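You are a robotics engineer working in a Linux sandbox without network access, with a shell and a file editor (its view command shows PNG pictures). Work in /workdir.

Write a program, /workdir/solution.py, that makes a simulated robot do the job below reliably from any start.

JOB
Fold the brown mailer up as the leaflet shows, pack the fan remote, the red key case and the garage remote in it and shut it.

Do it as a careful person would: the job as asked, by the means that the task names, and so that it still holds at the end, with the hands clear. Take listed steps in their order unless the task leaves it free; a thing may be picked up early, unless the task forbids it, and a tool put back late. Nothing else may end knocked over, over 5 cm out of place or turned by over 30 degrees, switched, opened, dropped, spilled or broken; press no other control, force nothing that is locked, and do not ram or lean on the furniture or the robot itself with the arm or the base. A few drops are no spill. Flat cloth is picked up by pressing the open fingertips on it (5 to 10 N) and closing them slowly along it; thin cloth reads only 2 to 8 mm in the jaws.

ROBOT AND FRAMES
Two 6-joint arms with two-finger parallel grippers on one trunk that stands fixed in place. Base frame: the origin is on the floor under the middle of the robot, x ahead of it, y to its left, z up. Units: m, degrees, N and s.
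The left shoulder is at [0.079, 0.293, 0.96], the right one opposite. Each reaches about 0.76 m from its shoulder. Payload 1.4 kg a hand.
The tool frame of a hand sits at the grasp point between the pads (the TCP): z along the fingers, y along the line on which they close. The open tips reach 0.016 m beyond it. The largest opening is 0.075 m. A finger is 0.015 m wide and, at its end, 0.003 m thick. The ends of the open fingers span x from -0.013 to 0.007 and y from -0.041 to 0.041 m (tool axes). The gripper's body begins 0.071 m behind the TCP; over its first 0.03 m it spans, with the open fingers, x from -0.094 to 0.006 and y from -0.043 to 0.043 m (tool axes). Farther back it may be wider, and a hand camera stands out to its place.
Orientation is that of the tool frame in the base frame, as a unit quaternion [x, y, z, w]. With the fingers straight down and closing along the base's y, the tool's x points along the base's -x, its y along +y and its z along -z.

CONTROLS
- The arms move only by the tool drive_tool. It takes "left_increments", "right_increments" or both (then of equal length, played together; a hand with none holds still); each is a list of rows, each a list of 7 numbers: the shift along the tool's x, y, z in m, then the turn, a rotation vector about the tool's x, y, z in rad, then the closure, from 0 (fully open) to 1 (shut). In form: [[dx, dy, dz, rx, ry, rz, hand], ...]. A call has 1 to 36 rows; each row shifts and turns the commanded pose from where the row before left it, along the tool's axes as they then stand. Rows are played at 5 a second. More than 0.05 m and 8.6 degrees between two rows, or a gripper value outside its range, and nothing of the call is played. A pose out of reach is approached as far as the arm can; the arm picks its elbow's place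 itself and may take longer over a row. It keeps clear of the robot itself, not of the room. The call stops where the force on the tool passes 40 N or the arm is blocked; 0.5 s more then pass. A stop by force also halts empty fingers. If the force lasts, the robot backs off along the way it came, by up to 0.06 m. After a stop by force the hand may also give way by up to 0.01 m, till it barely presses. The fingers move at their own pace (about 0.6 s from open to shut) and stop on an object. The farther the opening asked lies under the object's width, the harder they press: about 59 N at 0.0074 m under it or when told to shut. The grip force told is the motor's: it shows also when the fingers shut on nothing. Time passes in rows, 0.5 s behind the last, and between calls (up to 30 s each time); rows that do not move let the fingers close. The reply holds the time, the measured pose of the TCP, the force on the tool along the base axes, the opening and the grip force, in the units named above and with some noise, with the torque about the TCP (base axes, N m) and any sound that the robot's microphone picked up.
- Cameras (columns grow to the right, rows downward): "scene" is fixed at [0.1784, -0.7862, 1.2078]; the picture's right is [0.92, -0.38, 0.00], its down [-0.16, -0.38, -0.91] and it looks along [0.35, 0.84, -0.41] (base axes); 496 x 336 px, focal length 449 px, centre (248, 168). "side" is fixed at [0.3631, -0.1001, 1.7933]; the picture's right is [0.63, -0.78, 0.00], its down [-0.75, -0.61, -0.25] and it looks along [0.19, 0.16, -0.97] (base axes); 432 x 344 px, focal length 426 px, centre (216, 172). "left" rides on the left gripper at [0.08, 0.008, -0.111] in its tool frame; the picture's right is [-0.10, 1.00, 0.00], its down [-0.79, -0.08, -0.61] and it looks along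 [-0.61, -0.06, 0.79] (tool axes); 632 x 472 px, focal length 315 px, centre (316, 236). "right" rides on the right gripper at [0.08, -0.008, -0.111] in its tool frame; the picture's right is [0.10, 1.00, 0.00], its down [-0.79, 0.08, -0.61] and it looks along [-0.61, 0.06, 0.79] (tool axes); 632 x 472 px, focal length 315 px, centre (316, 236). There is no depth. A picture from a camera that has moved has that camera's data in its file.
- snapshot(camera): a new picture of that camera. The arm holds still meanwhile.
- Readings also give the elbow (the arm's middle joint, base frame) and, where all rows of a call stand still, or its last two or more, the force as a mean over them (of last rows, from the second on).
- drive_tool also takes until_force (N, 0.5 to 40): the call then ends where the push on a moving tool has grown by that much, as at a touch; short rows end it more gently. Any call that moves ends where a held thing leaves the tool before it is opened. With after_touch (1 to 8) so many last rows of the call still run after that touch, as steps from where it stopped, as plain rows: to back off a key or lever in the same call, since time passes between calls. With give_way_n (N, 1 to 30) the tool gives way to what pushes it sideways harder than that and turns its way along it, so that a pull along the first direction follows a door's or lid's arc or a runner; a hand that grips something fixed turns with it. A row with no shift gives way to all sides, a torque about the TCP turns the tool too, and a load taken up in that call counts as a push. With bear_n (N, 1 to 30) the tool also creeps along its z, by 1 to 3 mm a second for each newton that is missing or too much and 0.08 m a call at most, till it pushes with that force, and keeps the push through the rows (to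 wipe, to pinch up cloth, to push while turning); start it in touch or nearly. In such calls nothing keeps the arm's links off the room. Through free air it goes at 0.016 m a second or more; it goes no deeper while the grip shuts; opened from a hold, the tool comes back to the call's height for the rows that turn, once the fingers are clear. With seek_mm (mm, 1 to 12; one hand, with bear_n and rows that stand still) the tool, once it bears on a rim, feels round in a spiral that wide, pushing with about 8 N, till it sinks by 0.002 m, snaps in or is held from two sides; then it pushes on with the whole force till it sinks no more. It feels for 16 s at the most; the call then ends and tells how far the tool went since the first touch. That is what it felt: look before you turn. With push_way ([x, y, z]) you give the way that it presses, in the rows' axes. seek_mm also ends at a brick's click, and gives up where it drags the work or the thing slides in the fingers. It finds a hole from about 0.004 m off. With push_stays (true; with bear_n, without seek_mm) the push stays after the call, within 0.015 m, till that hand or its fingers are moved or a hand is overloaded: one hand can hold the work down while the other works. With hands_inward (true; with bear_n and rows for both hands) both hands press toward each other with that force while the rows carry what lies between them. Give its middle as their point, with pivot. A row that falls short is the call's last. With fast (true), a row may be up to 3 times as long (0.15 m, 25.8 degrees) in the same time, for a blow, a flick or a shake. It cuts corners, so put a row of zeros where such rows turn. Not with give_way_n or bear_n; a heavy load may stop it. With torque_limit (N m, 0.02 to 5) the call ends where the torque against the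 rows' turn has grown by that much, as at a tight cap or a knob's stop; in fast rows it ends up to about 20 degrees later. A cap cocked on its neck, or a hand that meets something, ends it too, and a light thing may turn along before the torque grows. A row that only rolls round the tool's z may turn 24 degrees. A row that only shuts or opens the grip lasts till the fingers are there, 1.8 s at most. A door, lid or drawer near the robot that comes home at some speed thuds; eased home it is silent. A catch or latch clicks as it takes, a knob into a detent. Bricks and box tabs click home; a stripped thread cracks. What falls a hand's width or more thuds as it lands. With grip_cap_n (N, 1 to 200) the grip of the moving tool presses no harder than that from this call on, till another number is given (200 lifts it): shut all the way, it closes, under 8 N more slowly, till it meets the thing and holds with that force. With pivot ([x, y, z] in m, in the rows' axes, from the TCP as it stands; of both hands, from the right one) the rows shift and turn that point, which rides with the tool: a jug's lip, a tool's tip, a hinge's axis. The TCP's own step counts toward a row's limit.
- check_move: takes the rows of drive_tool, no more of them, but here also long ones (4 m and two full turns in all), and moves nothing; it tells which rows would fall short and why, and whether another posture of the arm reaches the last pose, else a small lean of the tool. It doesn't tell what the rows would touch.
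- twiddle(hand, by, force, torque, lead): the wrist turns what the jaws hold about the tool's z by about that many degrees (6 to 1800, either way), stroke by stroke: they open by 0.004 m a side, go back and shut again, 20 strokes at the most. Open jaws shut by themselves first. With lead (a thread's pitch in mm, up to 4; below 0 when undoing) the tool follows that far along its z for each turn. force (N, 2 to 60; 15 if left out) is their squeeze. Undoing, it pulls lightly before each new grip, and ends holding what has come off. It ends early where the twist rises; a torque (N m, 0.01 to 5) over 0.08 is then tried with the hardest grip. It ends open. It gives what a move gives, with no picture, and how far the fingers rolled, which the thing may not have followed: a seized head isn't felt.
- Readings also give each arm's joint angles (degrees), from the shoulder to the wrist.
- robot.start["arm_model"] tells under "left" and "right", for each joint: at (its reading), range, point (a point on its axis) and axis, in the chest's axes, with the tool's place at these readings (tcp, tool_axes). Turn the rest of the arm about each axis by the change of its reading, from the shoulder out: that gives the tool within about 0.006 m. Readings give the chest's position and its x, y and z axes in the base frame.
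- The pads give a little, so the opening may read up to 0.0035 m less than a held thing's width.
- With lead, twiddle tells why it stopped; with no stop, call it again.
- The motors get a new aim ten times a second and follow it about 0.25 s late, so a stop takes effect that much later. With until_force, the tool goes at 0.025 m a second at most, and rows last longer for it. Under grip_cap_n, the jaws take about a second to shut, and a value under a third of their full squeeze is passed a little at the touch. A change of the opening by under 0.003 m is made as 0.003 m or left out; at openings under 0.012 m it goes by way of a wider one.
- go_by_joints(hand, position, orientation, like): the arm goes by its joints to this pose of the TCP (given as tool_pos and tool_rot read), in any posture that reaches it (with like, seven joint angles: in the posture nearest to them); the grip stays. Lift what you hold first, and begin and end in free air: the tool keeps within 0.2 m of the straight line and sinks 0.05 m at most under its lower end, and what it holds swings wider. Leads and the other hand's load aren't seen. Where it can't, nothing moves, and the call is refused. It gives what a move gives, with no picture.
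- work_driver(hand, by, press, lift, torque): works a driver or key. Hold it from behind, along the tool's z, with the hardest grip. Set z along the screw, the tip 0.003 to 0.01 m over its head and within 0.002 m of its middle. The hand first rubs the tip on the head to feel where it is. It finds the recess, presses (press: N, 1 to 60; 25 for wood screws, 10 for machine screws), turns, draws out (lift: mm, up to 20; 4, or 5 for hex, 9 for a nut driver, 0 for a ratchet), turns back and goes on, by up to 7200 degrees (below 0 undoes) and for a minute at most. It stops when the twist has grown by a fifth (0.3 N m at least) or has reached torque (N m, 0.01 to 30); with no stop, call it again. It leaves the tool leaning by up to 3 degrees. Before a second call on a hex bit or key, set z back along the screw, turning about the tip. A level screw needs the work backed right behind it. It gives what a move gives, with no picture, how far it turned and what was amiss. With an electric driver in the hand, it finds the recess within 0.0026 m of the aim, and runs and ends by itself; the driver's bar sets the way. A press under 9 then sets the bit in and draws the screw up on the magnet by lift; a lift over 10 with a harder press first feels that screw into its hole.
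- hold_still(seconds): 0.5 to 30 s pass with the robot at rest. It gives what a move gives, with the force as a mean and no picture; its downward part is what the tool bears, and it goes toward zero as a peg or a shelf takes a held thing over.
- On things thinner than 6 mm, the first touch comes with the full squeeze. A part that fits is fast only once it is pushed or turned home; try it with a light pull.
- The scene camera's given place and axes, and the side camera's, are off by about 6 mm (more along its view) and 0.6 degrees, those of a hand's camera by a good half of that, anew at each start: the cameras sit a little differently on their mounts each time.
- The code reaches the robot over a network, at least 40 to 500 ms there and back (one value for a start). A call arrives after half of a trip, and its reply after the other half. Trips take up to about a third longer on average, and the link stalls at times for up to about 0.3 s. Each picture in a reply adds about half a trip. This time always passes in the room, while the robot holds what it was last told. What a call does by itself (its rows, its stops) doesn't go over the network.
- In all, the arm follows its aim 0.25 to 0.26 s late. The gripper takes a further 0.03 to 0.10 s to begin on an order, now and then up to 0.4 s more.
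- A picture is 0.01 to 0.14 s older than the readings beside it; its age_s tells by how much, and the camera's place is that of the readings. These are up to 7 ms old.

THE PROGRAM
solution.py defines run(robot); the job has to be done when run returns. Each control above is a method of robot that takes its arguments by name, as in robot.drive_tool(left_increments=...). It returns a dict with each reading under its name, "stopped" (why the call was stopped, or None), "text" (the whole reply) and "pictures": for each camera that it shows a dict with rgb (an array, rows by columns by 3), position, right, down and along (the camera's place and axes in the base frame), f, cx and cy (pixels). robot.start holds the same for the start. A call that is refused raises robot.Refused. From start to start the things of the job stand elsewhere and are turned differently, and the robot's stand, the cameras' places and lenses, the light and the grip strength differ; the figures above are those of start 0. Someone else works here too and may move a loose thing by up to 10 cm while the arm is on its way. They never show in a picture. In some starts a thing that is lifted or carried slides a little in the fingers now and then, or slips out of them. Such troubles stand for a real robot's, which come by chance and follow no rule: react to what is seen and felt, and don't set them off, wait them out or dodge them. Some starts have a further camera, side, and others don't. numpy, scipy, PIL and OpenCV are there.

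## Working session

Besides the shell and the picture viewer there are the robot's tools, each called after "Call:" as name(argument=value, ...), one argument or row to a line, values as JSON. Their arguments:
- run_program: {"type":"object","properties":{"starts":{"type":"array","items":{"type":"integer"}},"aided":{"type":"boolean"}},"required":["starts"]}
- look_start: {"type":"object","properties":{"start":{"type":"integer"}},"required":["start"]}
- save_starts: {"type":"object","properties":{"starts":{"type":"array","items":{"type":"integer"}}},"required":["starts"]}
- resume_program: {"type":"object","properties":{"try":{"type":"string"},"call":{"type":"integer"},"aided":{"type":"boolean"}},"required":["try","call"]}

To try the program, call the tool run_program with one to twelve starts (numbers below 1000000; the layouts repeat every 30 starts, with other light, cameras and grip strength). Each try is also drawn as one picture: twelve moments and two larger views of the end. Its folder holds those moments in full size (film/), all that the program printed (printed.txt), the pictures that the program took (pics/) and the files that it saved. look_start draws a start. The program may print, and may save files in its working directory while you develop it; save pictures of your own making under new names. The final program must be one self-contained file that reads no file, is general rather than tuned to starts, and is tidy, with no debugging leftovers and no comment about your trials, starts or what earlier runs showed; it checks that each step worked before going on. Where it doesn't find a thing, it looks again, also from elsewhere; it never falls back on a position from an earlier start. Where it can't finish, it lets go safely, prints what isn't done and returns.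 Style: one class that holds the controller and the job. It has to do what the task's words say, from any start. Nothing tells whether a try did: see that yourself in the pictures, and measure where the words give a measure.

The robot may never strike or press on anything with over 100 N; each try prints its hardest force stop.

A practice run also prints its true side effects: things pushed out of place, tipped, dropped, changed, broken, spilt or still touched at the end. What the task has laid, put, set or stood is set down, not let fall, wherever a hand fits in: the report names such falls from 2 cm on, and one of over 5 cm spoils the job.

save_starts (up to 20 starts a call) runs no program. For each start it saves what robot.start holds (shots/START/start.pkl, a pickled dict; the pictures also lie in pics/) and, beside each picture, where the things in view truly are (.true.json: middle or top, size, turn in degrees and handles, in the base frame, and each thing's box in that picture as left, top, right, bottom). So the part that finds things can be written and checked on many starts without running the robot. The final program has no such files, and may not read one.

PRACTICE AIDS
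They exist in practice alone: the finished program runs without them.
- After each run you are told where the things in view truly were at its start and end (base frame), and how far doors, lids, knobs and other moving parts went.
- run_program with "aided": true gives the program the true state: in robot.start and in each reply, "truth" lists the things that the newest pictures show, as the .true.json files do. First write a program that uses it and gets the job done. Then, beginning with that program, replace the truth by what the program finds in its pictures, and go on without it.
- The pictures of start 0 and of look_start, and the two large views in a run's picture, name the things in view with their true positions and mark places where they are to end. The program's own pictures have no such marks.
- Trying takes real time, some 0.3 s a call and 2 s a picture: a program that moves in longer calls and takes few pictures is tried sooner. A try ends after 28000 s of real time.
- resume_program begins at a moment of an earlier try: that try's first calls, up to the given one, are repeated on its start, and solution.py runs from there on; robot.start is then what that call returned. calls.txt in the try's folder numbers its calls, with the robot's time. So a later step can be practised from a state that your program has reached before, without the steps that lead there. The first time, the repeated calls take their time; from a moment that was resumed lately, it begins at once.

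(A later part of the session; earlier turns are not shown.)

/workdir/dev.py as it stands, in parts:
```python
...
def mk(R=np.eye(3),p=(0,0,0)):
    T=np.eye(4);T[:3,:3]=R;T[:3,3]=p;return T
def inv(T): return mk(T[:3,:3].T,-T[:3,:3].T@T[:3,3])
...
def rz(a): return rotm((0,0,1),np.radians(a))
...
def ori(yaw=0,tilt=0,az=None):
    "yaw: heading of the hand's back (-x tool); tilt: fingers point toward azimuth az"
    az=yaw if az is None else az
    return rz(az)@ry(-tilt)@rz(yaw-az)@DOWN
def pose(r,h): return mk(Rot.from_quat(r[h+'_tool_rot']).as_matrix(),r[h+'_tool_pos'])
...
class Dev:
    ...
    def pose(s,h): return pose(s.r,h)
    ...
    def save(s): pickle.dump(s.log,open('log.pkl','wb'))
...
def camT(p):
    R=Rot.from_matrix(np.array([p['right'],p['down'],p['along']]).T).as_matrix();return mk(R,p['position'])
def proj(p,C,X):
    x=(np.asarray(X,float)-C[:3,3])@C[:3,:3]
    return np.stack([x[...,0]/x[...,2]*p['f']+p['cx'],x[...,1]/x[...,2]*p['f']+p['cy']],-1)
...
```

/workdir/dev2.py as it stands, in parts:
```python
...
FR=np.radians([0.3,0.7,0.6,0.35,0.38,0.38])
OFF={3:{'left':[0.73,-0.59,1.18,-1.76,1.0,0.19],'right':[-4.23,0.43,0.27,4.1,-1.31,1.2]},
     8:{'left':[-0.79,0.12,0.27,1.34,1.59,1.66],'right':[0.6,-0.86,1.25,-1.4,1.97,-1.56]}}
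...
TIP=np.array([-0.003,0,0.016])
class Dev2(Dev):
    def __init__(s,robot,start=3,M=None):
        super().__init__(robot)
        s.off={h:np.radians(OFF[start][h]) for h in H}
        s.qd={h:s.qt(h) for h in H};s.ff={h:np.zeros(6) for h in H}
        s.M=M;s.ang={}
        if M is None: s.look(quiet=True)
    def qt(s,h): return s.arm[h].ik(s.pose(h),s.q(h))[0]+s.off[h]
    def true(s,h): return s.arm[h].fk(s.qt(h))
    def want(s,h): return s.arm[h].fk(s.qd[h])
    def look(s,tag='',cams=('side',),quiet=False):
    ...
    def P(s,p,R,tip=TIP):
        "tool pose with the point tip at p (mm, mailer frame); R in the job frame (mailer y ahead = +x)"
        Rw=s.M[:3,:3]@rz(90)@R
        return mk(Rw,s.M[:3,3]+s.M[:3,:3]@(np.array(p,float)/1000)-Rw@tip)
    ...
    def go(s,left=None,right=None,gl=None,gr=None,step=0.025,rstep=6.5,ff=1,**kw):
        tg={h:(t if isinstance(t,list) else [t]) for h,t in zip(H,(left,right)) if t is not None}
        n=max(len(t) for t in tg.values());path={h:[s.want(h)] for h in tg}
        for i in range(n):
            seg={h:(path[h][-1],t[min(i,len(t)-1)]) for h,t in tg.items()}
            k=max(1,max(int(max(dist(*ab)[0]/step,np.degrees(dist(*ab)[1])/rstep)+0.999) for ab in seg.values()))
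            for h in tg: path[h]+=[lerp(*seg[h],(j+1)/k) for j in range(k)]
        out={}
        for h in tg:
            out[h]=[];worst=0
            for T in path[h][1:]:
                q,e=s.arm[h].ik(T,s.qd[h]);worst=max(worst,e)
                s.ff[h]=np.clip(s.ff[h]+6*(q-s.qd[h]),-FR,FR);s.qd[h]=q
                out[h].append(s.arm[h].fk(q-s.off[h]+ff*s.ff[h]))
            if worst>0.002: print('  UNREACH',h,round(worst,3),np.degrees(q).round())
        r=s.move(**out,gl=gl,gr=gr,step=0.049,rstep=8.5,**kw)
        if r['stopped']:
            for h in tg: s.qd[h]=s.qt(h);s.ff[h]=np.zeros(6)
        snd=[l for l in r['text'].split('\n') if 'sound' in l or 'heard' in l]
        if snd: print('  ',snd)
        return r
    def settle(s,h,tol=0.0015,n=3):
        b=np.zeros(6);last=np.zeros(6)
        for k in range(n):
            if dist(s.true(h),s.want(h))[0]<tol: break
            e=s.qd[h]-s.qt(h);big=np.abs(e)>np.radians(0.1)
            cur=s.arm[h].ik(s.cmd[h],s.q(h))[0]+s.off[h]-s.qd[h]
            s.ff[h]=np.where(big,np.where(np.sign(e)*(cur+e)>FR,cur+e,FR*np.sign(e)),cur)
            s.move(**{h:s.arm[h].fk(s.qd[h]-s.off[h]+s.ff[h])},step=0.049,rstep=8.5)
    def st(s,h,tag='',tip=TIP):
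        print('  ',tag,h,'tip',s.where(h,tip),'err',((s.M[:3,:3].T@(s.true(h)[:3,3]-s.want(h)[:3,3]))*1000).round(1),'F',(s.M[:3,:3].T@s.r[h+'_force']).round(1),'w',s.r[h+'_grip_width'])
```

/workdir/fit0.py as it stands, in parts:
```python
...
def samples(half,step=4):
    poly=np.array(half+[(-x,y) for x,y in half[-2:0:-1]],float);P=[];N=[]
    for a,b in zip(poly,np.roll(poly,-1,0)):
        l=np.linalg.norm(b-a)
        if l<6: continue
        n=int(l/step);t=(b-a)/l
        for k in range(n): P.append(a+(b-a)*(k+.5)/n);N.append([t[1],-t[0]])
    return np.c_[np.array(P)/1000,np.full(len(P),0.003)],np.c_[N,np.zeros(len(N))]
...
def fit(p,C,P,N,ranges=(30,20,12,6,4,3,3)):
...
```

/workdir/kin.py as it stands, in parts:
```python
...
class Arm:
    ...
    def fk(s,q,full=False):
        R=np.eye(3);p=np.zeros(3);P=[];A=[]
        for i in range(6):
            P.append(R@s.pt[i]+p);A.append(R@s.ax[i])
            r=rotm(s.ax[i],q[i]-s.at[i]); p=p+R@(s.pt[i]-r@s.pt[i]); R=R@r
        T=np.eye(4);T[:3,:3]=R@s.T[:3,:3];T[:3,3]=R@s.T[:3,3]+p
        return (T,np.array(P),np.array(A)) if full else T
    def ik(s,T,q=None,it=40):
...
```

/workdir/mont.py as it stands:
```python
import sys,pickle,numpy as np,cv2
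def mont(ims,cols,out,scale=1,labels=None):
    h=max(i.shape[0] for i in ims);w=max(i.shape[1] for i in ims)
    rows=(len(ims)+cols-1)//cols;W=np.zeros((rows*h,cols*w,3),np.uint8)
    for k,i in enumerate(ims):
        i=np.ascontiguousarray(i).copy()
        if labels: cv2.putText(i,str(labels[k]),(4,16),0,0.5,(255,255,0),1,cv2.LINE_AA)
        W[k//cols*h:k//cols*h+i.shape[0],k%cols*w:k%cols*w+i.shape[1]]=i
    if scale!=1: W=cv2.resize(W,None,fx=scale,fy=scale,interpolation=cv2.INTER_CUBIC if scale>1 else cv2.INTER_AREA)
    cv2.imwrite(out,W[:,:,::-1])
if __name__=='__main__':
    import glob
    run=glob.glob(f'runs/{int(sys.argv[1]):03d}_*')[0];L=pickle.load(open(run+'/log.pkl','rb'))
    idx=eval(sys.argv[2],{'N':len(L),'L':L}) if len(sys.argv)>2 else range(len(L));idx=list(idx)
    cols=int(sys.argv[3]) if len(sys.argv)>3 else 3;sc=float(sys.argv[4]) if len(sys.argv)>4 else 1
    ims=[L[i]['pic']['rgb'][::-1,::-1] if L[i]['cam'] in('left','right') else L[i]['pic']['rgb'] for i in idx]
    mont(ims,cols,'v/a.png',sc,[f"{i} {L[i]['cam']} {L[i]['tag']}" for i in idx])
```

Call:
run_program(
  starts=[3],
  aided=true,
)

```text
start 3: the program ran to its end; ended at 31 s after 40 calls; force stops 0; side effects: parcel is still touched; parcel right inner is still touched; picture: runs/007_start3/film.png
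truly, at the start (base frame, m): brown mailer middle [0.422, -0.046, 0.741], turned -88.0 degrees; fan remote middle [0.529, 0.18, 0.748], turned -78.0 degrees; brown mailer inside top [0.426, -0.046, 0.743], turned -88.0 degrees; red key case middle [0.342, -0.4, 0.748], turned 69.0 degrees; garage remote middle [0.316, 0.246, 0.748], turned 164.0 degrees; brown mailer right front ear middle [0.337, -0.165, 0.741], turned to -0.0 degrees (shut 90.0, open 0.0); brown mailer front wall middle [0.332, -0.049, 0.741], turned to 0.0 degrees (shut 90.0, open 0.0); brown mailer left front ear middle [0.328, 0.067, 0.741], turned to -0.0 degrees (shut 90.0, open 0.0); brown mailer right outer wall middle [0.427, -0.171, 0.741], turned to -0.0 degrees (shut 90.0, open 0.0); brown mailer right wall top middle [0.428, -0.206, 0.741], turned to 0.0 degrees (shut 90.0, open 0.0); brown mailer left wall top middle [0.416, 0.114, 0.741], turned to 0.0 degrees (shut 90.0, open 0.0); brown mailer left outer wall middle [0.417, 0.079, 0.741], turned to -0.0 degrees (shut 90.0, open 0.0); brown mailer left inner wall middle [0.415, 0.148, 0.741], turned to 0.0 degrees (shut 90.0, open 0.0); brown mailer right inner wall middle [0.429, -0.24, 0.741], turned to 0.0 degrees (shut 90.0, open 0.0); brown mailer right back ear middle [0.515, -0.159, 0.741], turned to 0.0 degrees (shut 90.0, open 0.0); brown mailer back wall middle [0.513, -0.042, 0.741], turned to -0.0 degrees (shut 90.0, open 0.0)
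truly, at the end (base frame, m): brown mailer middle [0.426, -0.04, 0.741], turned -86.0 degrees; fan remote middle [0.529, 0.18, 0.748], turned -78.0 degrees; brown mailer inside top [0.43, -0.04, 0.743], turned -86.0 degrees; red key case middle [0.342, -0.4, 0.748], turned 69.0 degrees; garage remote middle [0.316, 0.246, 0.748], turned 164.0 degrees; brown mailer right inner wall middle [0.439, -0.233, 0.741], turned to 0.1 degrees (shut 90.0, open 0.0); brown mailer right wall top middle [0.437, -0.199, 0.741], turned to -0.1 degrees (shut 90.0, open 0.0); brown mailer right outer wall middle [0.434, -0.165, 0.742], turned to 0.0 degrees (shut 90.0, open 0.0); brown mailer front wall middle [0.336, -0.046, 0.742], turned to 0.0 degrees (shut 90.0, open 0.0); brown mailer left outer wall middle [0.417, 0.085, 0.742], turned to 0.0 degrees (shut 90.0, open 0.0); brown mailer right back ear middle [0.523, -0.15, 0.742], turned to 0.0 degrees (shut 90.0, open 0.0); brown mailer back wall middle [0.516, -0.034, 0.742], turned to 0.0 degrees (shut 90.0, open 0.0); brown mailer left front ear middle [0.328, 0.07, 0.742], turned to 0.0 degrees (shut 90.0, open 0.0); brown mailer right front ear middle [0.345, -0.162, 0.742], turned to 0.0 degrees (shut 90.0, open 0.0); brown mailer left wall top middle [0.414, 0.12, 0.742], turned to -0.0 degrees (shut 90.0, open 0.0); brown mailer left back ear middle [0.506, 0.082, 0.742], turned to 0.0 degrees (shut 90.0, open 0.0)
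truly, parts that move: brown mailer right front ear turns from 90 (shut) to 0 (open) degrees: -0 at the start, -0 to -0 on the way, 0 at the end; brown mailer front wall turns from 90 (shut) to 0 (open) degrees: 0 at the start, 0 to 0 on the way, 0 at the end; brown mailer left front ear turns from 90 (shut) to 0 (open) degrees: -0 at the start, -0 to -0 on the way, 0 at the end; brown mailer right outer wall turns from 90 (shut) to 0 (open) degrees: -0 at the start, -0 to -0 on the way, 0 at the end; brown mailer right wall top turns from 90 (shut) to 0 (open) degrees: 0 at the start, -0.1 to 0 on the way, -0.1 at the end; brown mailer left wall top turns from 90 (shut) to 0 (open) degrees: 0 at the start, 0 to 0 on the way, -0 at the end; brown mailer left outer wall turns from 90 (shut) to 0 (open) degrees: -0 at the start, -0 to -0 on the way, 0 at the end; brown mailer left inner wall turns from 90 (shut) to 0 (open) degrees: 0 at the start, 0 to 0 on the way, -0 at the end
    left tip [-29.4  -0.9  15. ] err [ 0.6 -0.8  0. ] F [-2.4 -1.2  1.3] w 0.0
    right tip [249.5   0.2  14.5] err [-0.5  0.2 -0.5] F [-2.3 -6.3  2.6] w 0.0
   10 left tip [-29.9  -1.7  10.3] err [ 0.1 -1.7  0.3] F [-1.8 -2.   1.9] w 0.0
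   10 right tip [250.4   3.7   8.3] err [0.3 3.5 1.3] F [ 0.1 -3.7  2.1] w 0.0
   6 left tip [-30.1  -1.8   6.4] err [-0.1 -1.8  0.4] F [-1.4 -0.5  2.3] w 0.0
   6 right tip [250.1   2.    3.6] err [0.  2.  0.7] F [-0.4 -3.4  1.1] w 0.0
   3 left tip [-30.   -1.8   6.2] err [ 0.  -1.8  3.2] F [-1.2 -1.1  3.1] w 0.0
   3 right tip [249.8   1.1   0.6] err [-0.2  1.1  0.7] F [-0.8 -3.4  1.6] w 0.0
   0 left tip [-30.1  -1.7   6.2] err [ 0.  -1.7  6.2] F [1.5 1.7 4.5] w 0.0
   0 right tip [249.8   1.3  -0.7] err [-0.3  1.3  2.3] F [-1.9 -4.5  3.3] w 0.0
   -3 left tip [-30.1  -1.8   5.6] err [ 0.  -1.8  8.6] F [-1.8 -2.   5.1] w 0.0
   -3 right tip [249.8   1.3  -0.7] err [-0.3  1.3  2.3] F [-1.3 -3.8  1.9] w 0.0
   -6 left tip [-30.2  -1.7   5.4] err [-0.1 -1.7 11.4] F [-2.8 -3.3  7.5] w 0.0
   -6 right tip [249.8   1.3  -0.7] err [-0.3  1.3  2.3] F [-0.7 -4.4  1.6] w 0.0
   240 right tip [246.9   2.   -0. ] err [6.7 1.8 2.1] F [5.5 3.8 1.2] w 0.0
  [2] 240 t 15.4  | M [0.422, -0.046, 0.741] -88.0 0
   232 right tip [245.5   2.5   0.2] err [13.2  2.1  2.3] F [ 7.5  5.8 -0.1] w 0.0
  [4] 232 t 17.2  | M [0.422, -0.045, 0.741] -88.0 0
   227 right tip [244.8   3.1  -0.1] err [17.3  2.7  2.2] F [8.2 3.4 2.2] w 0.0
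  [6] 227 t 19.1  | M [0.423, -0.044, 0.741] -87.0 0
   222 right tip [237.5   1.6   1.3] err [15.   1.3  3.7] F [ 2.8 -6.7  3.9] w 0.0
  [8] 222 t 20.8  | M [0.425, -0.041, 0.741] -86.0 0
   217 right tip [221.4  -1.4   2. ] err [ 4.2 -1.5  4.2] F [ 0.9 -4.8  2.7] w 0.0
  [10] 217 t 22.6  | M [0.425, -0.04, 0.741] -86.0 0
   212 right tip [215.5   1.3   2.7] err [3.4 1.1 4.7] F [2.8 4.7 1.2] w 0.0
  [12] 212 t 24.4  | M [0.425, -0.04, 0.741] -86.0 0
   207 right tip [212.6   1.4   2.5] err [5.4 1.3 4.6] F [2.8 3.1 1.4] w 0.0
  [14] 207 t 26.2  | M [0.425, -0.04, 0.741] -86.0 0
   200 right tip [206.9   1.3   2.5] err [6.8 1.1 4.6] F [ 3.7  6.4 -0.3] w 0.0
  [16] 200 t 28.0  | M [0.425, -0.04, 0.741] -86.0 0
   190 right tip [197.7   1.4   2.5] err [7.5 1.3 4.6] F [3.5 4.5 1.6] w 0.0
  [18] 190 t 29.8  | M [0.426, -0.04, 0.741] -86.0 0
```

```bash
cd /workdir; python3 mont.py 7 "[1,5,7,9,17,6]" 3 1
```

```text
(no output)
```

View /workdir/v/a.png

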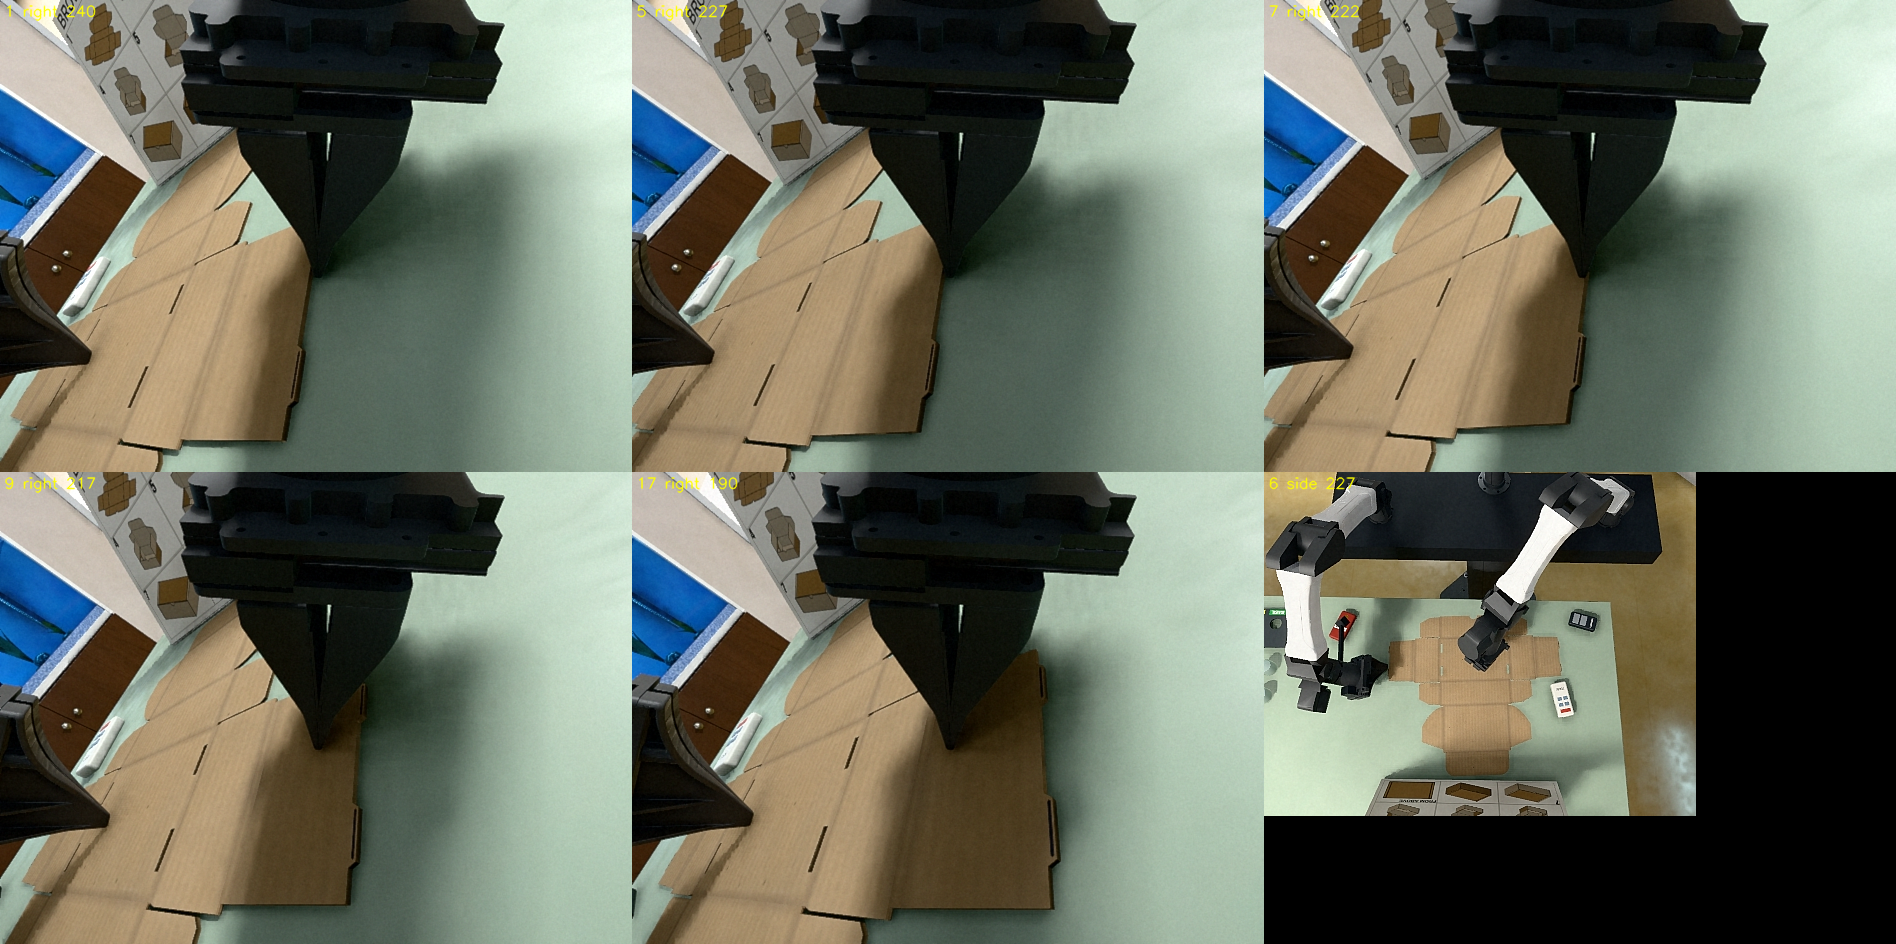

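```bash
cd /workdir; python3 - <<'E'
from fit1 import *
from dev2 import *
am=pickle.load(open('shots/0/start.pkl','rb'))['arm_model']
L=pickle.load(open('runs/007_start3/log.pkl','rb'));M=mk(rz(-88),[0.422,-0.046,0.74]);P,N=samples(half)
arm=Arm(am['right'],np.array([0,0,0.96]));l=L[1];p=l['pic']
T=pose(l['r'],'right');X=inv(T)@camT(p);q=arm.ik(T,np.radians(l['r']['right_joint angles'])[Arm.J])[0];print(np.degrees(q))
Tt=arm.fk(q+np.radians(OFF[3]['right']))
ims=[]
for A in (T,Tt):
    C=inv(M)@A@X;print('tip',(inv(M)@A@np.r_[TIP,1])[:3]*1000)
    im=p['rgb'].copy()
    for u in proj(p,C,P): cv2.circle(im,tuple(np.clip(u,-1e4,1e4).astype(int)),1,(255,0,0),-1)
    cv2.circle(im,tuple(proj(p,X,TIP).astype(int)),2,(0,255,255),-1);ims.append(im)
mont(ims,2,'v/a.png',1.5)
L=pickle.load(open('runs/005_start3/fit.pkl','rb'))
for l in L[23:45:2]:
    T=pose(l['r'],'right');Tt=l['C']@inv(X);print(T[:3,3],l['r']['right_joint angles'],((Tt[:3,3]-T[:3,3])*1000).round(1),np.degrees(Rot.from_matrix(Tt[:3,:3]@T[:3,:3].T).as_rotvec()).round(1))
E
```

```text
[-10.3334  56.7906  82.6919  48.069   53.4581 -21.3035]
tip [227.4728  18.8834  -5.0676]
tip [246.8938   1.9916  -0.0023]
[ 0.4467 -0.0149  0.9025] [27.5, 37.1, 0.0, 76.8, 47.4, 75.9, 52.1] [  4.  -13.6  -4. ] [-0.8  4.9 -2. ]
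[ 0.3737 -0.0859  0.8884] [36.6, 28.8, 0.0, 88.6, 56.3, 88.5, -26.7] [ -0.3 -10.5  -1. ] [-1.9  4.5 -2.5]
[ 0.4539 -0.0505  0.9192] [22.6, 49.4, 0.0, 51.4, 75.0, 73.5, 48.4] [ 1.7 -7.2  1.4] [-1.   5.1 -2.5]
[ 0.3894 -0.1013  0.9037] [44.4, 19.7, 0.0, 104.2, 39.4, 112.9, -35.7] [  1.6 -13.6  -8. ] [-1.7  4.2 -1.8]
[ 0.4166 -0.1193  0.8611] [22.7, 34.9, 0.0, 85.7, 54.6, 89.5, 39.6] [ 1.  -5.7  1.1] [-0.7  4.4 -2.6]
[ 0.4329 -0.0013  0.8512] [41.2, 52.8, 0.0, 56.7, 62.5, 89.4, -30.7] [  3.  -19.9  -2.2] [-2.   4.8 -2.2]
[ 0.339  -0.0773  0.8632] [48.2, 13.9, 0.0, 119.3, 27.0, 100.3, -43.7] [  3.  -19.7  -6.1] [-2.3  4.5 -1.8]
[ 0.4007 -0.105   0.8542] [21.5, 32.8, 0.0, 92.7, 45.8, 69.0, -4.3] [-0.3 -8.3  1.1] [-0.7  4.9 -2.6]
[ 0.4423 -0.1418  0.8662] [18.9, 45.0, 0.0, 68.1, 69.3, 71.2, -42.4] [-0.5 -7.1  4.2] [-0.6  4.6 -2.8]
[ 0.436  -0.1684  0.9279] [10.1, 28.8, 0.0, 82.0, 61.1, 76.0, 33.5] [-0.  -1.2  1.4] [ 0.2  4.9 -2.5]
[ 0.4354 -0.1522  0.9044] [14.6, 34.0, 0.0, 78.5, 61.1, 69.5, -13.2] [-1.8 -4.   3.1] [-0.1  5.  -2.5]
```

View /workdir/v/a.png

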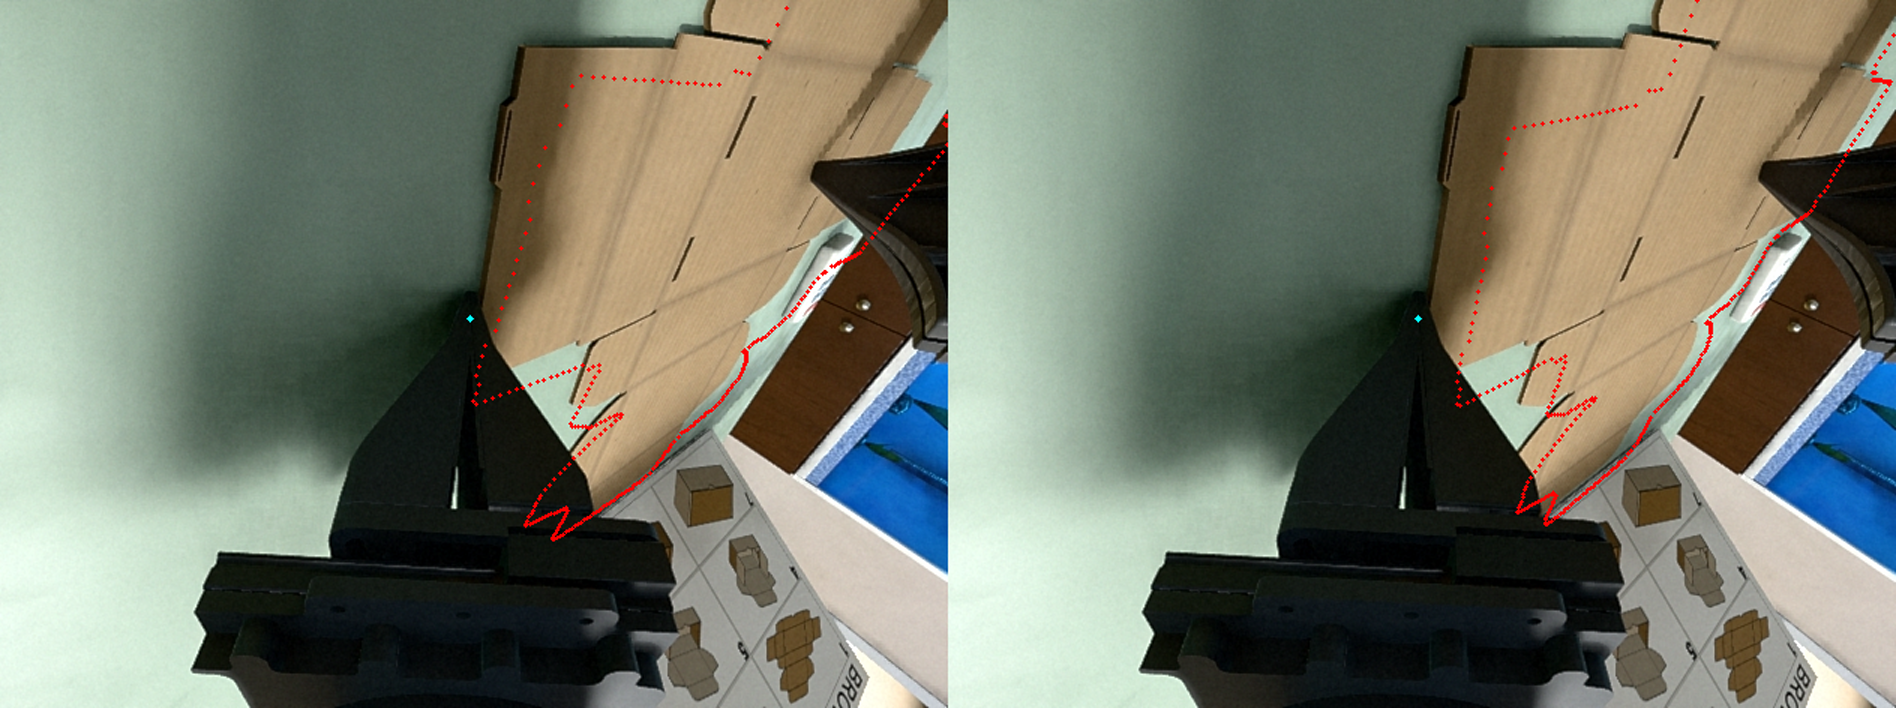

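```bash
cd /workdir; cat > fit3.py <<'E'
from dev import *
from scipy.optimize import least_squares
import sys
am=pickle.load(open('shots/0/start.pkl','rb'))['arm_model']
def se(x): return mk(Rot.from_rotvec(x[3:]).as_matrix(),x[:3])
for run in sys.argv[1:]:
  L=pickle.load(open(f'runs/{run}/fit.pkl','rb'))
  for h in H:
    arm=Arm(am[h],np.array([0,0,0.96]));S=[l for l in L if l['cam']==h and 'C' in l and l['n']>140]
    X=[inv(pose(l['r'],h))@camT(l['pic']) for l in S]
    X0=mk(Rot.from_matrix([x[:3,:3] for x in X]).mean().as_matrix(),np.mean([x[:3,3] for x in X],0))
    Q=np.array([arm.ik(camT(l['pic'])@inv(X0),np.radians(l['r'][h+'_joint angles'])[Arm.J])[0] for l in S])
    B=mk(p=arm.pt[0])
    for mode,sw in [('off',[1e-5]*6),('shift',[0.03]*3+[1e-5]*3),('base',[0.03]*3+[0.03,0.03,1e-5])]:
        def res(x,raw=False):
            W=B@se(x[12:18])@inv(B);out=[]
            for l,q in zip(S,Q):
                T=W@arm.fk(q+x[:6]);Tt=l['C']@inv(X0@se(x[6:12]));D=inv(T)@Tt
                out.append(np.r_[T[:3,:3]@D[:3,3]/0.0015,Rot.from_matrix(D[:3,:3]).as_rotvec()/0.005])
            if raw: return np.array(out)*[1.5,1.5,1.5,0.286,0.286,0.286]
            return np.r_[np.ravel(out),x[:6]/0.04,x[6:9]/0.003,x[9:12]/0.006,x[12:18]/sw]
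        x=least_squares(res,np.zeros(18),x_scale=0.01).x;r=res(x,True)
        print(run,h,mode,'rms',r.std(0).round(2),'off',np.degrees(x[:6]).round(2),'mount',(x[6:9]*1000).round(1),np.degrees(x[9:12]).round(2),'base',(x[12:15]*1000).round(1),np.degrees(x[15:]).round(2))
E
python3 fit3.py 005_start3 005_start8
```

```text
005_start3 left off rms [1.05 1.76 1.96 0.18 0.24 0.24] off [ 0.69 -0.61  1.36 -1.91  1.11  0.31] mount [-4.1  1.7  3.2] [-0.2  -0.07  0.09] base [-0. -0.  0.] [ 0. -0. -0.]
005_start3 left shift rms [1.   1.79 1.94 0.18 0.19 0.24] off [ 0.31 -0.31  1.34 -2.18  1.05 -0.04] mount [-3.8  1.1  3.9] [-0.2  -0.09  0.07] base [-2.9 -2.   3. ] [ 0. -0. -0.]
005_start3 left base rms [0.8  1.6  0.8  0.18 0.15 0.2 ] off [ 0.51 -0.31  1.04 -2.05  0.21  0.42] mount [-2.7  0.6  3.5] [-0.26 -0.12 -0.01] base [-1.6  0.3  3.2] [ 0.96 -0.52 -0.  ]
005_start3 right off rms [2.81 4.61 2.07 0.35 0.26 0.12] off [-2.03  3.04 -4.8   6.26 -1.39  0.59] mount [ 2.2 -1.4  0.6] [ 0.05 -0.05 -0.1 ] base [0. 0. 0.] [-0.  0. -0.]
005_start3 right shift rms [1.11 2.23 1.26 0.27 0.17 0.12] off [-1.04 -0.05  0.81  4.   -1.24  1.46] mount [ 1.3  0.1 -1.7] [-0.22 -0.01 -0.01] base [17.8  1.5 -0.9] [-0. -0. -0.]
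005_start3 right base rms [0.91 2.1  1.05 0.21 0.14 0.13] off [-0.88 -0.58  0.9   3.96 -1.88  1.69] mount [ 0.6 -0.1 -1.5] [-0.14 -0.02  0.02] base [18.6 -0.2 -0.6] [-0.83  0.03 -0.  ]
005_start8 left off rms [1.57 2.23 1.63 0.2  0.18 0.2 ] off [-0.02  0.79 -1.4   2.23  1.68  1.47] mount [-0.6 -3.2 -5.6] [ 0.2  -0.37 -0.31] base [ 0. -0.  0.] [ 0. -0.  0.]
005_start8 left shift rms [0.98 1.75 1.62 0.17 0.17 0.22] off [-0.06 -0.22  0.74  1.24  1.67  1.43] mount [-0.9 -2.2 -8.1] [ 0.1  -0.37 -0.3 ] base [ 5.  -4.4 -0.6] [ 0. -0.  0.]
005_start8 left base rms [0.73 1.74 0.65 0.16 0.14 0.18] off [ 0.15 -0.02  0.53  1.26  0.92  1.82] mount [ 0.2 -2.7 -8.2] [ 0.07 -0.39 -0.36] base [ 6.2 -2.2  0.2] [ 0.72 -0.58 -0.  ]
005_start8 right off rms [1.19 2.04 1.01 0.22 0.24 0.13] off [ 0.88 -0.65  0.8  -1.22  2.03 -1.49] mount [ 0.5 -1.6  2.6] [0.2  0.38 0.23] base [-0.  0.  0.] [-0. -0.  0.]
005_start8 right shift rms [0.8  2.07 1.05 0.17 0.14 0.12] off [ 0.2  -1.02  1.42 -1.42  1.92 -2.12] mount [ 0.7 -0.8  1.7] [0.2  0.36 0.2 ] base [-0.8  5.7 -1. ] [-0. -0.  0.]
005_start8 right base rms [0.64 1.96 0.89 0.15 0.13 0.11] off [ 0.35 -1.02  1.47 -1.47  1.46 -1.88] mount [ 0.1 -1.   1.8] [0.22 0.34 0.21] base [ 0.   4.4 -0.9] [-0.45 -0.29  0.  ]
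```

```bash
cd /workdir
python3 - <<'E'
s=open('dev2.py').read()
a=s.index('OFF=');b=s.index('SHORT=')
s=s[:a]+'''OFF={3:{'left':[0.51,-0.31,1.04,-2.05,0.21,0.42,-1.6,0.3,3.2,0.96,-0.52],'right':[-0.88,-0.58,0.9,3.96,-1.88,1.69,18.6,-0.2,-0.6,-0.83,0.03]},
     8:{'left':[0.15,-0.02,0.53,1.26,0.92,1.82,6.2,-2.2,0.2,0.72,-0.58],'right':[0.35,-1.02,1.47,-1.47,1.46,-1.88,0,4.4,-0.9,-0.45,-0.29]}}
'''+s[b:]
s=s.replace("s.off={h:np.radians(OFF[start][h]) for h in H}","""s.off={h:np.radians(OFF[start][h][:6]) for h in H}
        s.W={h:mk(p=s.arm[h].pt[0]+np.array(OFF[start][h][6:9])/1000)@mk(Rot.from_rotvec(np.radians(OFF[start][h][9:]+[0])).as_matrix())@mk(p=-s.arm[h].pt[0]) for h in H}""")
s=s.replace("return s.arm[h].fk(s.qt(h))","return s.W[h]@s.arm[h].fk(s.qt(h))").replace("return s.arm[h].fk(s.qd[h])","return s.W[h]@s.arm[h].fk(s.qd[h])").replace("s.arm[h].ik(T,s.qd[h])","s.arm[h].ik(inv(s.W[h])@T,s.qd[h])")
open('dev2.py','w').write(s)
E
cat > solution.py <<'E'
import sys; sys.path.insert(0,'/workdir')
from dev2 import *
def run(robot):
    d=Dev2(robot,3);P=d.P
    RL=ori(-40,20);RR=ori(0,50,90)
    d.go(left=P((-30,0,60),RL),right=P((240,0,60),RR),gl=1,gr=1)
    d.go(left=P((-30,0,15),RL),right=P((240,0,15),RR))
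    for h in H: d.settle(h);d.st(h)
    d.go(left=P((-30,0,-12),RL),right=P((240,0,0),RR),step=0.005)
    for h in H: d.st(h)
    for x,z in ((232,0),(226,0),(221,0),(218,0),(217,3),(216,6),(214,10),(211,15),(205,20),(195,25),(180,30)):
        d.go(right=P((x,0,z),RR));d.st('right',(x,z));d.look(x,('right',))
    d.go(right=P((250,0,60),RR));d.look('off',('right','side'))
    d.save()
E
```

```text
(no output)
```

Call:
run_program(
  starts=[3],
  aided=true,
)

```text
start 3: the program ran to its end; ended at 25 s after 30 calls; force stops 0; side effects: parcel is still touched; picture: runs/008_start3/film.png
truly, at the start (base frame, m): brown mailer middle [0.422, -0.046, 0.741], turned -88.0 degrees; fan remote middle [0.529, 0.18, 0.748], turned -78.0 degrees; brown mailer inside top [0.426, -0.046, 0.743], turned -88.0 degrees; red key case middle [0.342, -0.4, 0.748], turned 69.0 degrees; garage remote middle [0.316, 0.246, 0.748], turned 164.0 degrees; brown mailer right front ear middle [0.337, -0.165, 0.741], turned to -0.0 degrees (shut 90.0, open 0.0); brown mailer front wall middle [0.332, -0.049, 0.741], turned to 0.0 degrees (shut 90.0, open 0.0); brown mailer left front ear middle [0.328, 0.067, 0.741], turned to -0.0 degrees (shut 90.0, open 0.0); brown mailer right outer wall middle [0.427, -0.171, 0.741], turned to -0.0 degrees (shut 90.0, open 0.0); brown mailer right wall top middle [0.428, -0.206, 0.741], turned to 0.0 degrees (shut 90.0, open 0.0); brown mailer left wall top middle [0.416, 0.114, 0.741], turned to 0.0 degrees (shut 90.0, open 0.0); brown mailer left outer wall middle [0.417, 0.079, 0.741], turned to -0.0 degrees (shut 90.0, open 0.0); brown mailer left inner wall middle [0.415, 0.148, 0.741], turned to 0.0 degrees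 (shut 90.0, open 0.0); brown mailer right inner wall middle [0.429, -0.24, 0.741], turned to 0.0 degrees (shut 90.0, open 0.0); brown mailer right back ear middle [0.515, -0.159, 0.741], turned to 0.0 degrees (shut 90.0, open 0.0); brown mailer back wall middle [0.513, -0.042, 0.741], turned to -0.0 degrees (shut 90.0, open 0.0)
truly, at the end (base frame, m): brown mailer middle [0.423, -0.046, 0.741], turned -88.0 degrees; fan remote middle [0.529, 0.18, 0.748], turned -78.0 degrees; brown mailer inside top [0.427, -0.046, 0.743], turned -88.0 degrees; red key case middle [0.342, -0.4, 0.748], turned 69.0 degrees; garage remote middle [0.316, 0.246, 0.748], turned 164.0 degrees; brown mailer left outer wall middle [0.418, 0.079, 0.742], turned to 0.0 degrees (shut 90.0, open 0.0); brown mailer front wall middle [0.333, -0.05, 0.742], turned to 0.0 degrees (shut 90.0, open 0.0); brown mailer right inner wall middle [0.431, -0.24, 0.743], turned to 0.8 degrees (shut 90.0, open 0.0); brown mailer back wall middle [0.514, -0.042, 0.741], turned to -0.0 degrees (shut 90.0, open 0.0); brown mailer left front ear middle [0.329, 0.067, 0.742], turned to 0.0 degrees (shut 90.0, open 0.0); brown mailer right wall top middle [0.429, -0.206, 0.742], turned to 0.8 degrees (shut 90.0, open 0.0); brown mailer left wall top middle [0.417, 0.114, 0.742], turned to -0.0 degrees (shut 90.0, open 0.0); brown mailer left back ear middle [0.508, 0.074, 0.742], turned to 0.0 degrees (shut 90.0, open 0.0); brown mailer right outer wall middle [0.428, -0.171, 0.742], turned to 0.2 degrees (shut 90.0, open 0.0); brown mailer left inner wall middle [0.415, 0.148, 0.742], turned to -0.0 degrees (shut 90.0, open 0.0); brown mailer right front ear middle [0.338, -0.166, 0.742], turned to 0.0 degrees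 (shut 90.0, open 0.0)
truly, parts that move: brown mailer right front ear turns from 90 (shut) to 0 (open) degrees: -0 at the start, -0 to -0 on the way, 0 at the end; brown mailer front wall turns from 90 (shut) to 0 (open) degrees: 0 at the start, 0 to 0 on the way, 0 at the end; brown mailer left front ear turns from 90 (shut) to 0 (open) degrees: -0 at the start, -0 to -0 on the way, 0 at the end; brown mailer right outer wall turns from 90 (shut) to 0 (open) degrees: -0 at the start, -0 to 0.6 on the way, 0.2 at the end; brown mailer right wall top turns from 90 (shut) to 0 (open) degrees: 0 at the start, 0 to 0.8 on the way, 0.8 at the end; brown mailer left wall top turns from 90 (shut) to 0 (open) degrees: 0 at the start, 0 to 0 on the way, -0 at the end; brown mailer left outer wall turns from 90 (shut) to 0 (open) degrees: -0 at the start, -0 to -0 on the way, 0 at the end; brown mailer left inner wall turns from 90 (shut) to 0 (open) degrees: 0 at the start, 0 to 0 on the way, -0 at the end
    left tip [-29.9  -0.6  14.6] err [ 0.1 -0.6 -0.4] F [0.4 0.3 0.8] w 0.0
    right tip [240.    0.   15.5] err [-0.1  0.1  0.5] F [-2.3 -4.   1.5] w 0.0
    left tip [-30.1  -1.3   5. ] err [-0.1 -1.2 17. ] F [-1.9 -3.5  9.1] w 0.0
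    right tip [240.4   1.5   4.1] err [0.4 1.5 4.2] F [-1.4 -5.5  3.5] w 0.0
   (232, 0) right tip [237.5   2.5   4.8] err [5.4 2.4 4.8] F [4.7 2.4 0.9] w 0.0
  [1] 232 t 8.4  | M [0.422, -0.046, 0.741] -88.0 0
   (226, 0) right tip [232.8   2.5   4.5] err [6.7 2.2 4.7] F [4.2 4.3 1.6] w 0.0
  [2] 226 t 9.8  | M [0.422, -0.046, 0.741] -88.0 0
   (221, 0) right tip [228.6   3.    4.7] err [7.4 2.7 4.8] F [4.5 3.2 1.8] w 0.0
  [3] 221 t 11.2  | M [0.422, -0.046, 0.741] -88.0 0
   (218, 0) right tip [225.1   2.6   4.4] err [6.9 2.4 4.5] F [5.3 3.9 1.6] w 0.0
  [4] 218 t 12.6  | M [0.422, -0.046, 0.741] -88.0 0
   (217, 3) right tip [224.1   2.6   4.5] err [6.9 2.4 1.7] F [ 4.3  3.8 -0.1] w 0.0
  [5] 217 t 13.9  | M [0.422, -0.046, 0.741] -88.0 0
   (216, 6) right tip [223.9   1.8   5. ] err [ 7.7  1.6 -0.8] F [ 4.5  1.1 -0.2] w 0.0
  [6] 216 t 15.3  | M [0.422, -0.046, 0.741] -88.0 0
   (214, 10) right tip [222.7   1.6   7. ] err [ 8.5  1.4 -2.8] F [ 6.   3.3 -2.1] w 0.0
  [7] 214 t 16.7  | M [0.422, -0.046, 0.741] -88.0 0
   (211, 15) right tip [221.6   2.1  10.2] err [10.4  1.9 -4.6] F [ 7.5  5.4 -3.5] w 0.0
  [8] 211 t 18.1 RO1 RT1 RI1 | M [0.423, -0.046, 0.741] -88.0 0
   (205, 20) right tip [203.8  -3.2  15.7] err [-1.3 -3.  -4.2] F [ 1.7  3.3 -2.1] w 0.0
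  [9] 205 t 19.5 RT1 RI1 | M [0.423, -0.046, 0.741] -88.0 0
   (195, 25) right tip [195.1  -2.4  22.4] err [ 0.1 -2.3 -2.5] F [ 1.   2.1 -0.8] w 0.0
  [10] 195 t 20.9 RT1 RI1 | M [0.423, -0.046, 0.741] -88.0 0
   (180, 30) right tip [181.   -1.4  26.7] err [ 1.  -1.3 -3.2] F [ 2.2  3.6 -2.4] w 0.0
  [11] 180 t 22.3 RT1 RI1 | M [0.423, -0.046, 0.741] -88.0 0
  [13] off t 24.2 RT1 RI1 | M [0.423, -0.046, 0.741] -88.0 0
```

```bash
cd /workdir; cat > crop.py <<'E'
import sys,pickle,glob,cv2
from mont import mont
run=glob.glob(f'runs/{int(sys.argv[1]):03d}_*')[0];L=pickle.load(open(run+'/log.pkl','rb'))
idx=list(eval(sys.argv[2]));x0,y0,x1,y1=eval(sys.argv[3]);sc=float(sys.argv[5])
ims=[cv2.resize((L[i]['pic']['rgb'][::-1,::-1] if L[i]['cam'] in('left','right') else L[i]['pic']['rgb'])[y0:y1,x0:x1].copy(),None,fx=sc,fy=sc,interpolation=cv2.INTER_CUBIC) for i in idx]
ims=[(255*(i/255.)**0.6).astype('uint8') for i in ims]
mont(ims,int(sys.argv[4]),'v/a.png',1,[f"{i} {L[i]['tag']}" for i in idx])
E
python3 crop.py 8 "[2,4,6,7,8,9]" "(220,200,400,460)" 6 1.8
```

```text
(no output)
```

View /workdir/v/a.png

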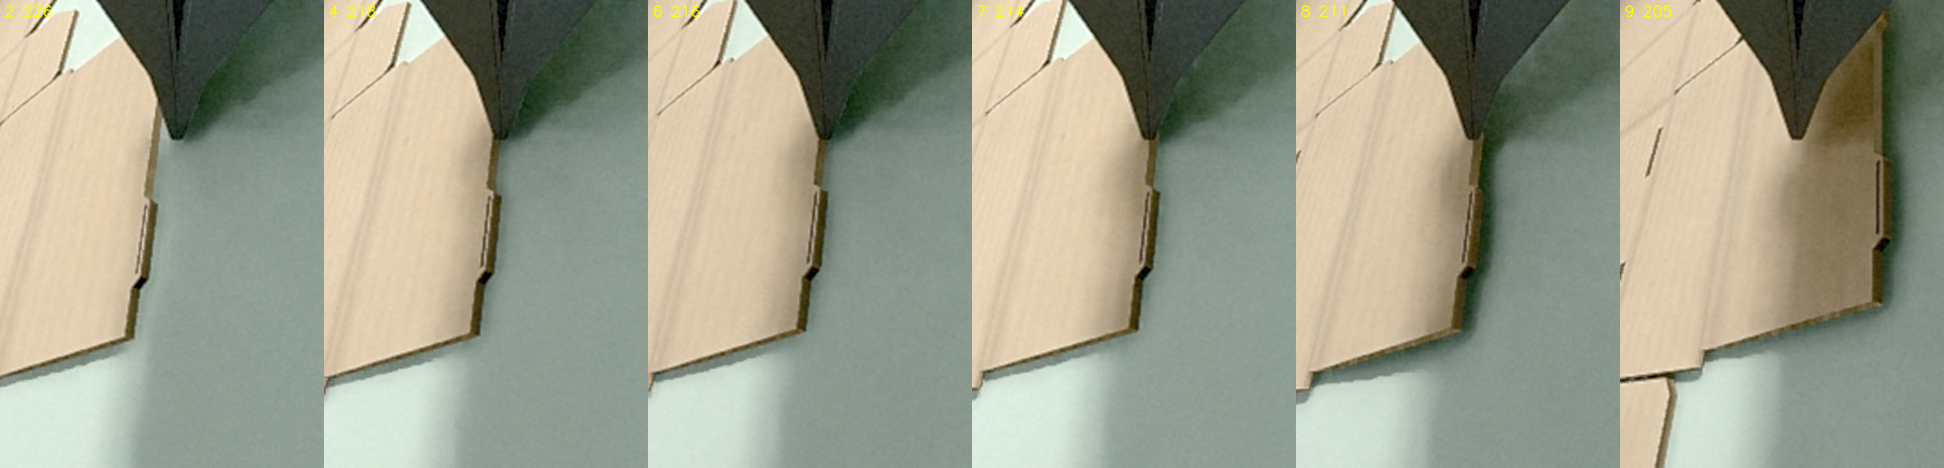

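```bash
cd /workdir; cat > solution.py <<'E'
import sys; sys.path.insert(0,'/workdir')
from dev2 import *
def run(robot):
    d=Dev2(robot,3);P=d.P
    RL=ori(-40,20)
    d.go(left=P((-30,0,60),RL),right=P((240,0,60),ori(0,30,90)),gl=1,gr=0.5)
    d.go(left=P((-30,0,15),RL))
    d.go(left=P((-30,0,-15),RL),step=0.005)
    tip=TIP+[0,-0.01875,0]
    for tilt in (20,45):
        RR=ori(0,tilt,90)
        d.go(right=P((236,0,15),RR,tip));d.settle('right')
        d.go(right=P((234,0,-2),RR,tip),step=0.005);d.st('right',tilt,tip)
        for x,z in ((222,-2),(214,-2),(213,2),(212,6),(210,10),(207,15),(203,20),(195,25),(180,30)):
            d.go(right=P((x,0,z),RR,tip),step=0.005);d.st('right',(x,z),tip);d.look(x,('right',))
        d.go(right=P((250,0,40),RR,tip));d.look('off',('right','side'))
        if d.ang['RI']>5: break
    d.save()
E
```

```text
(no output)
```

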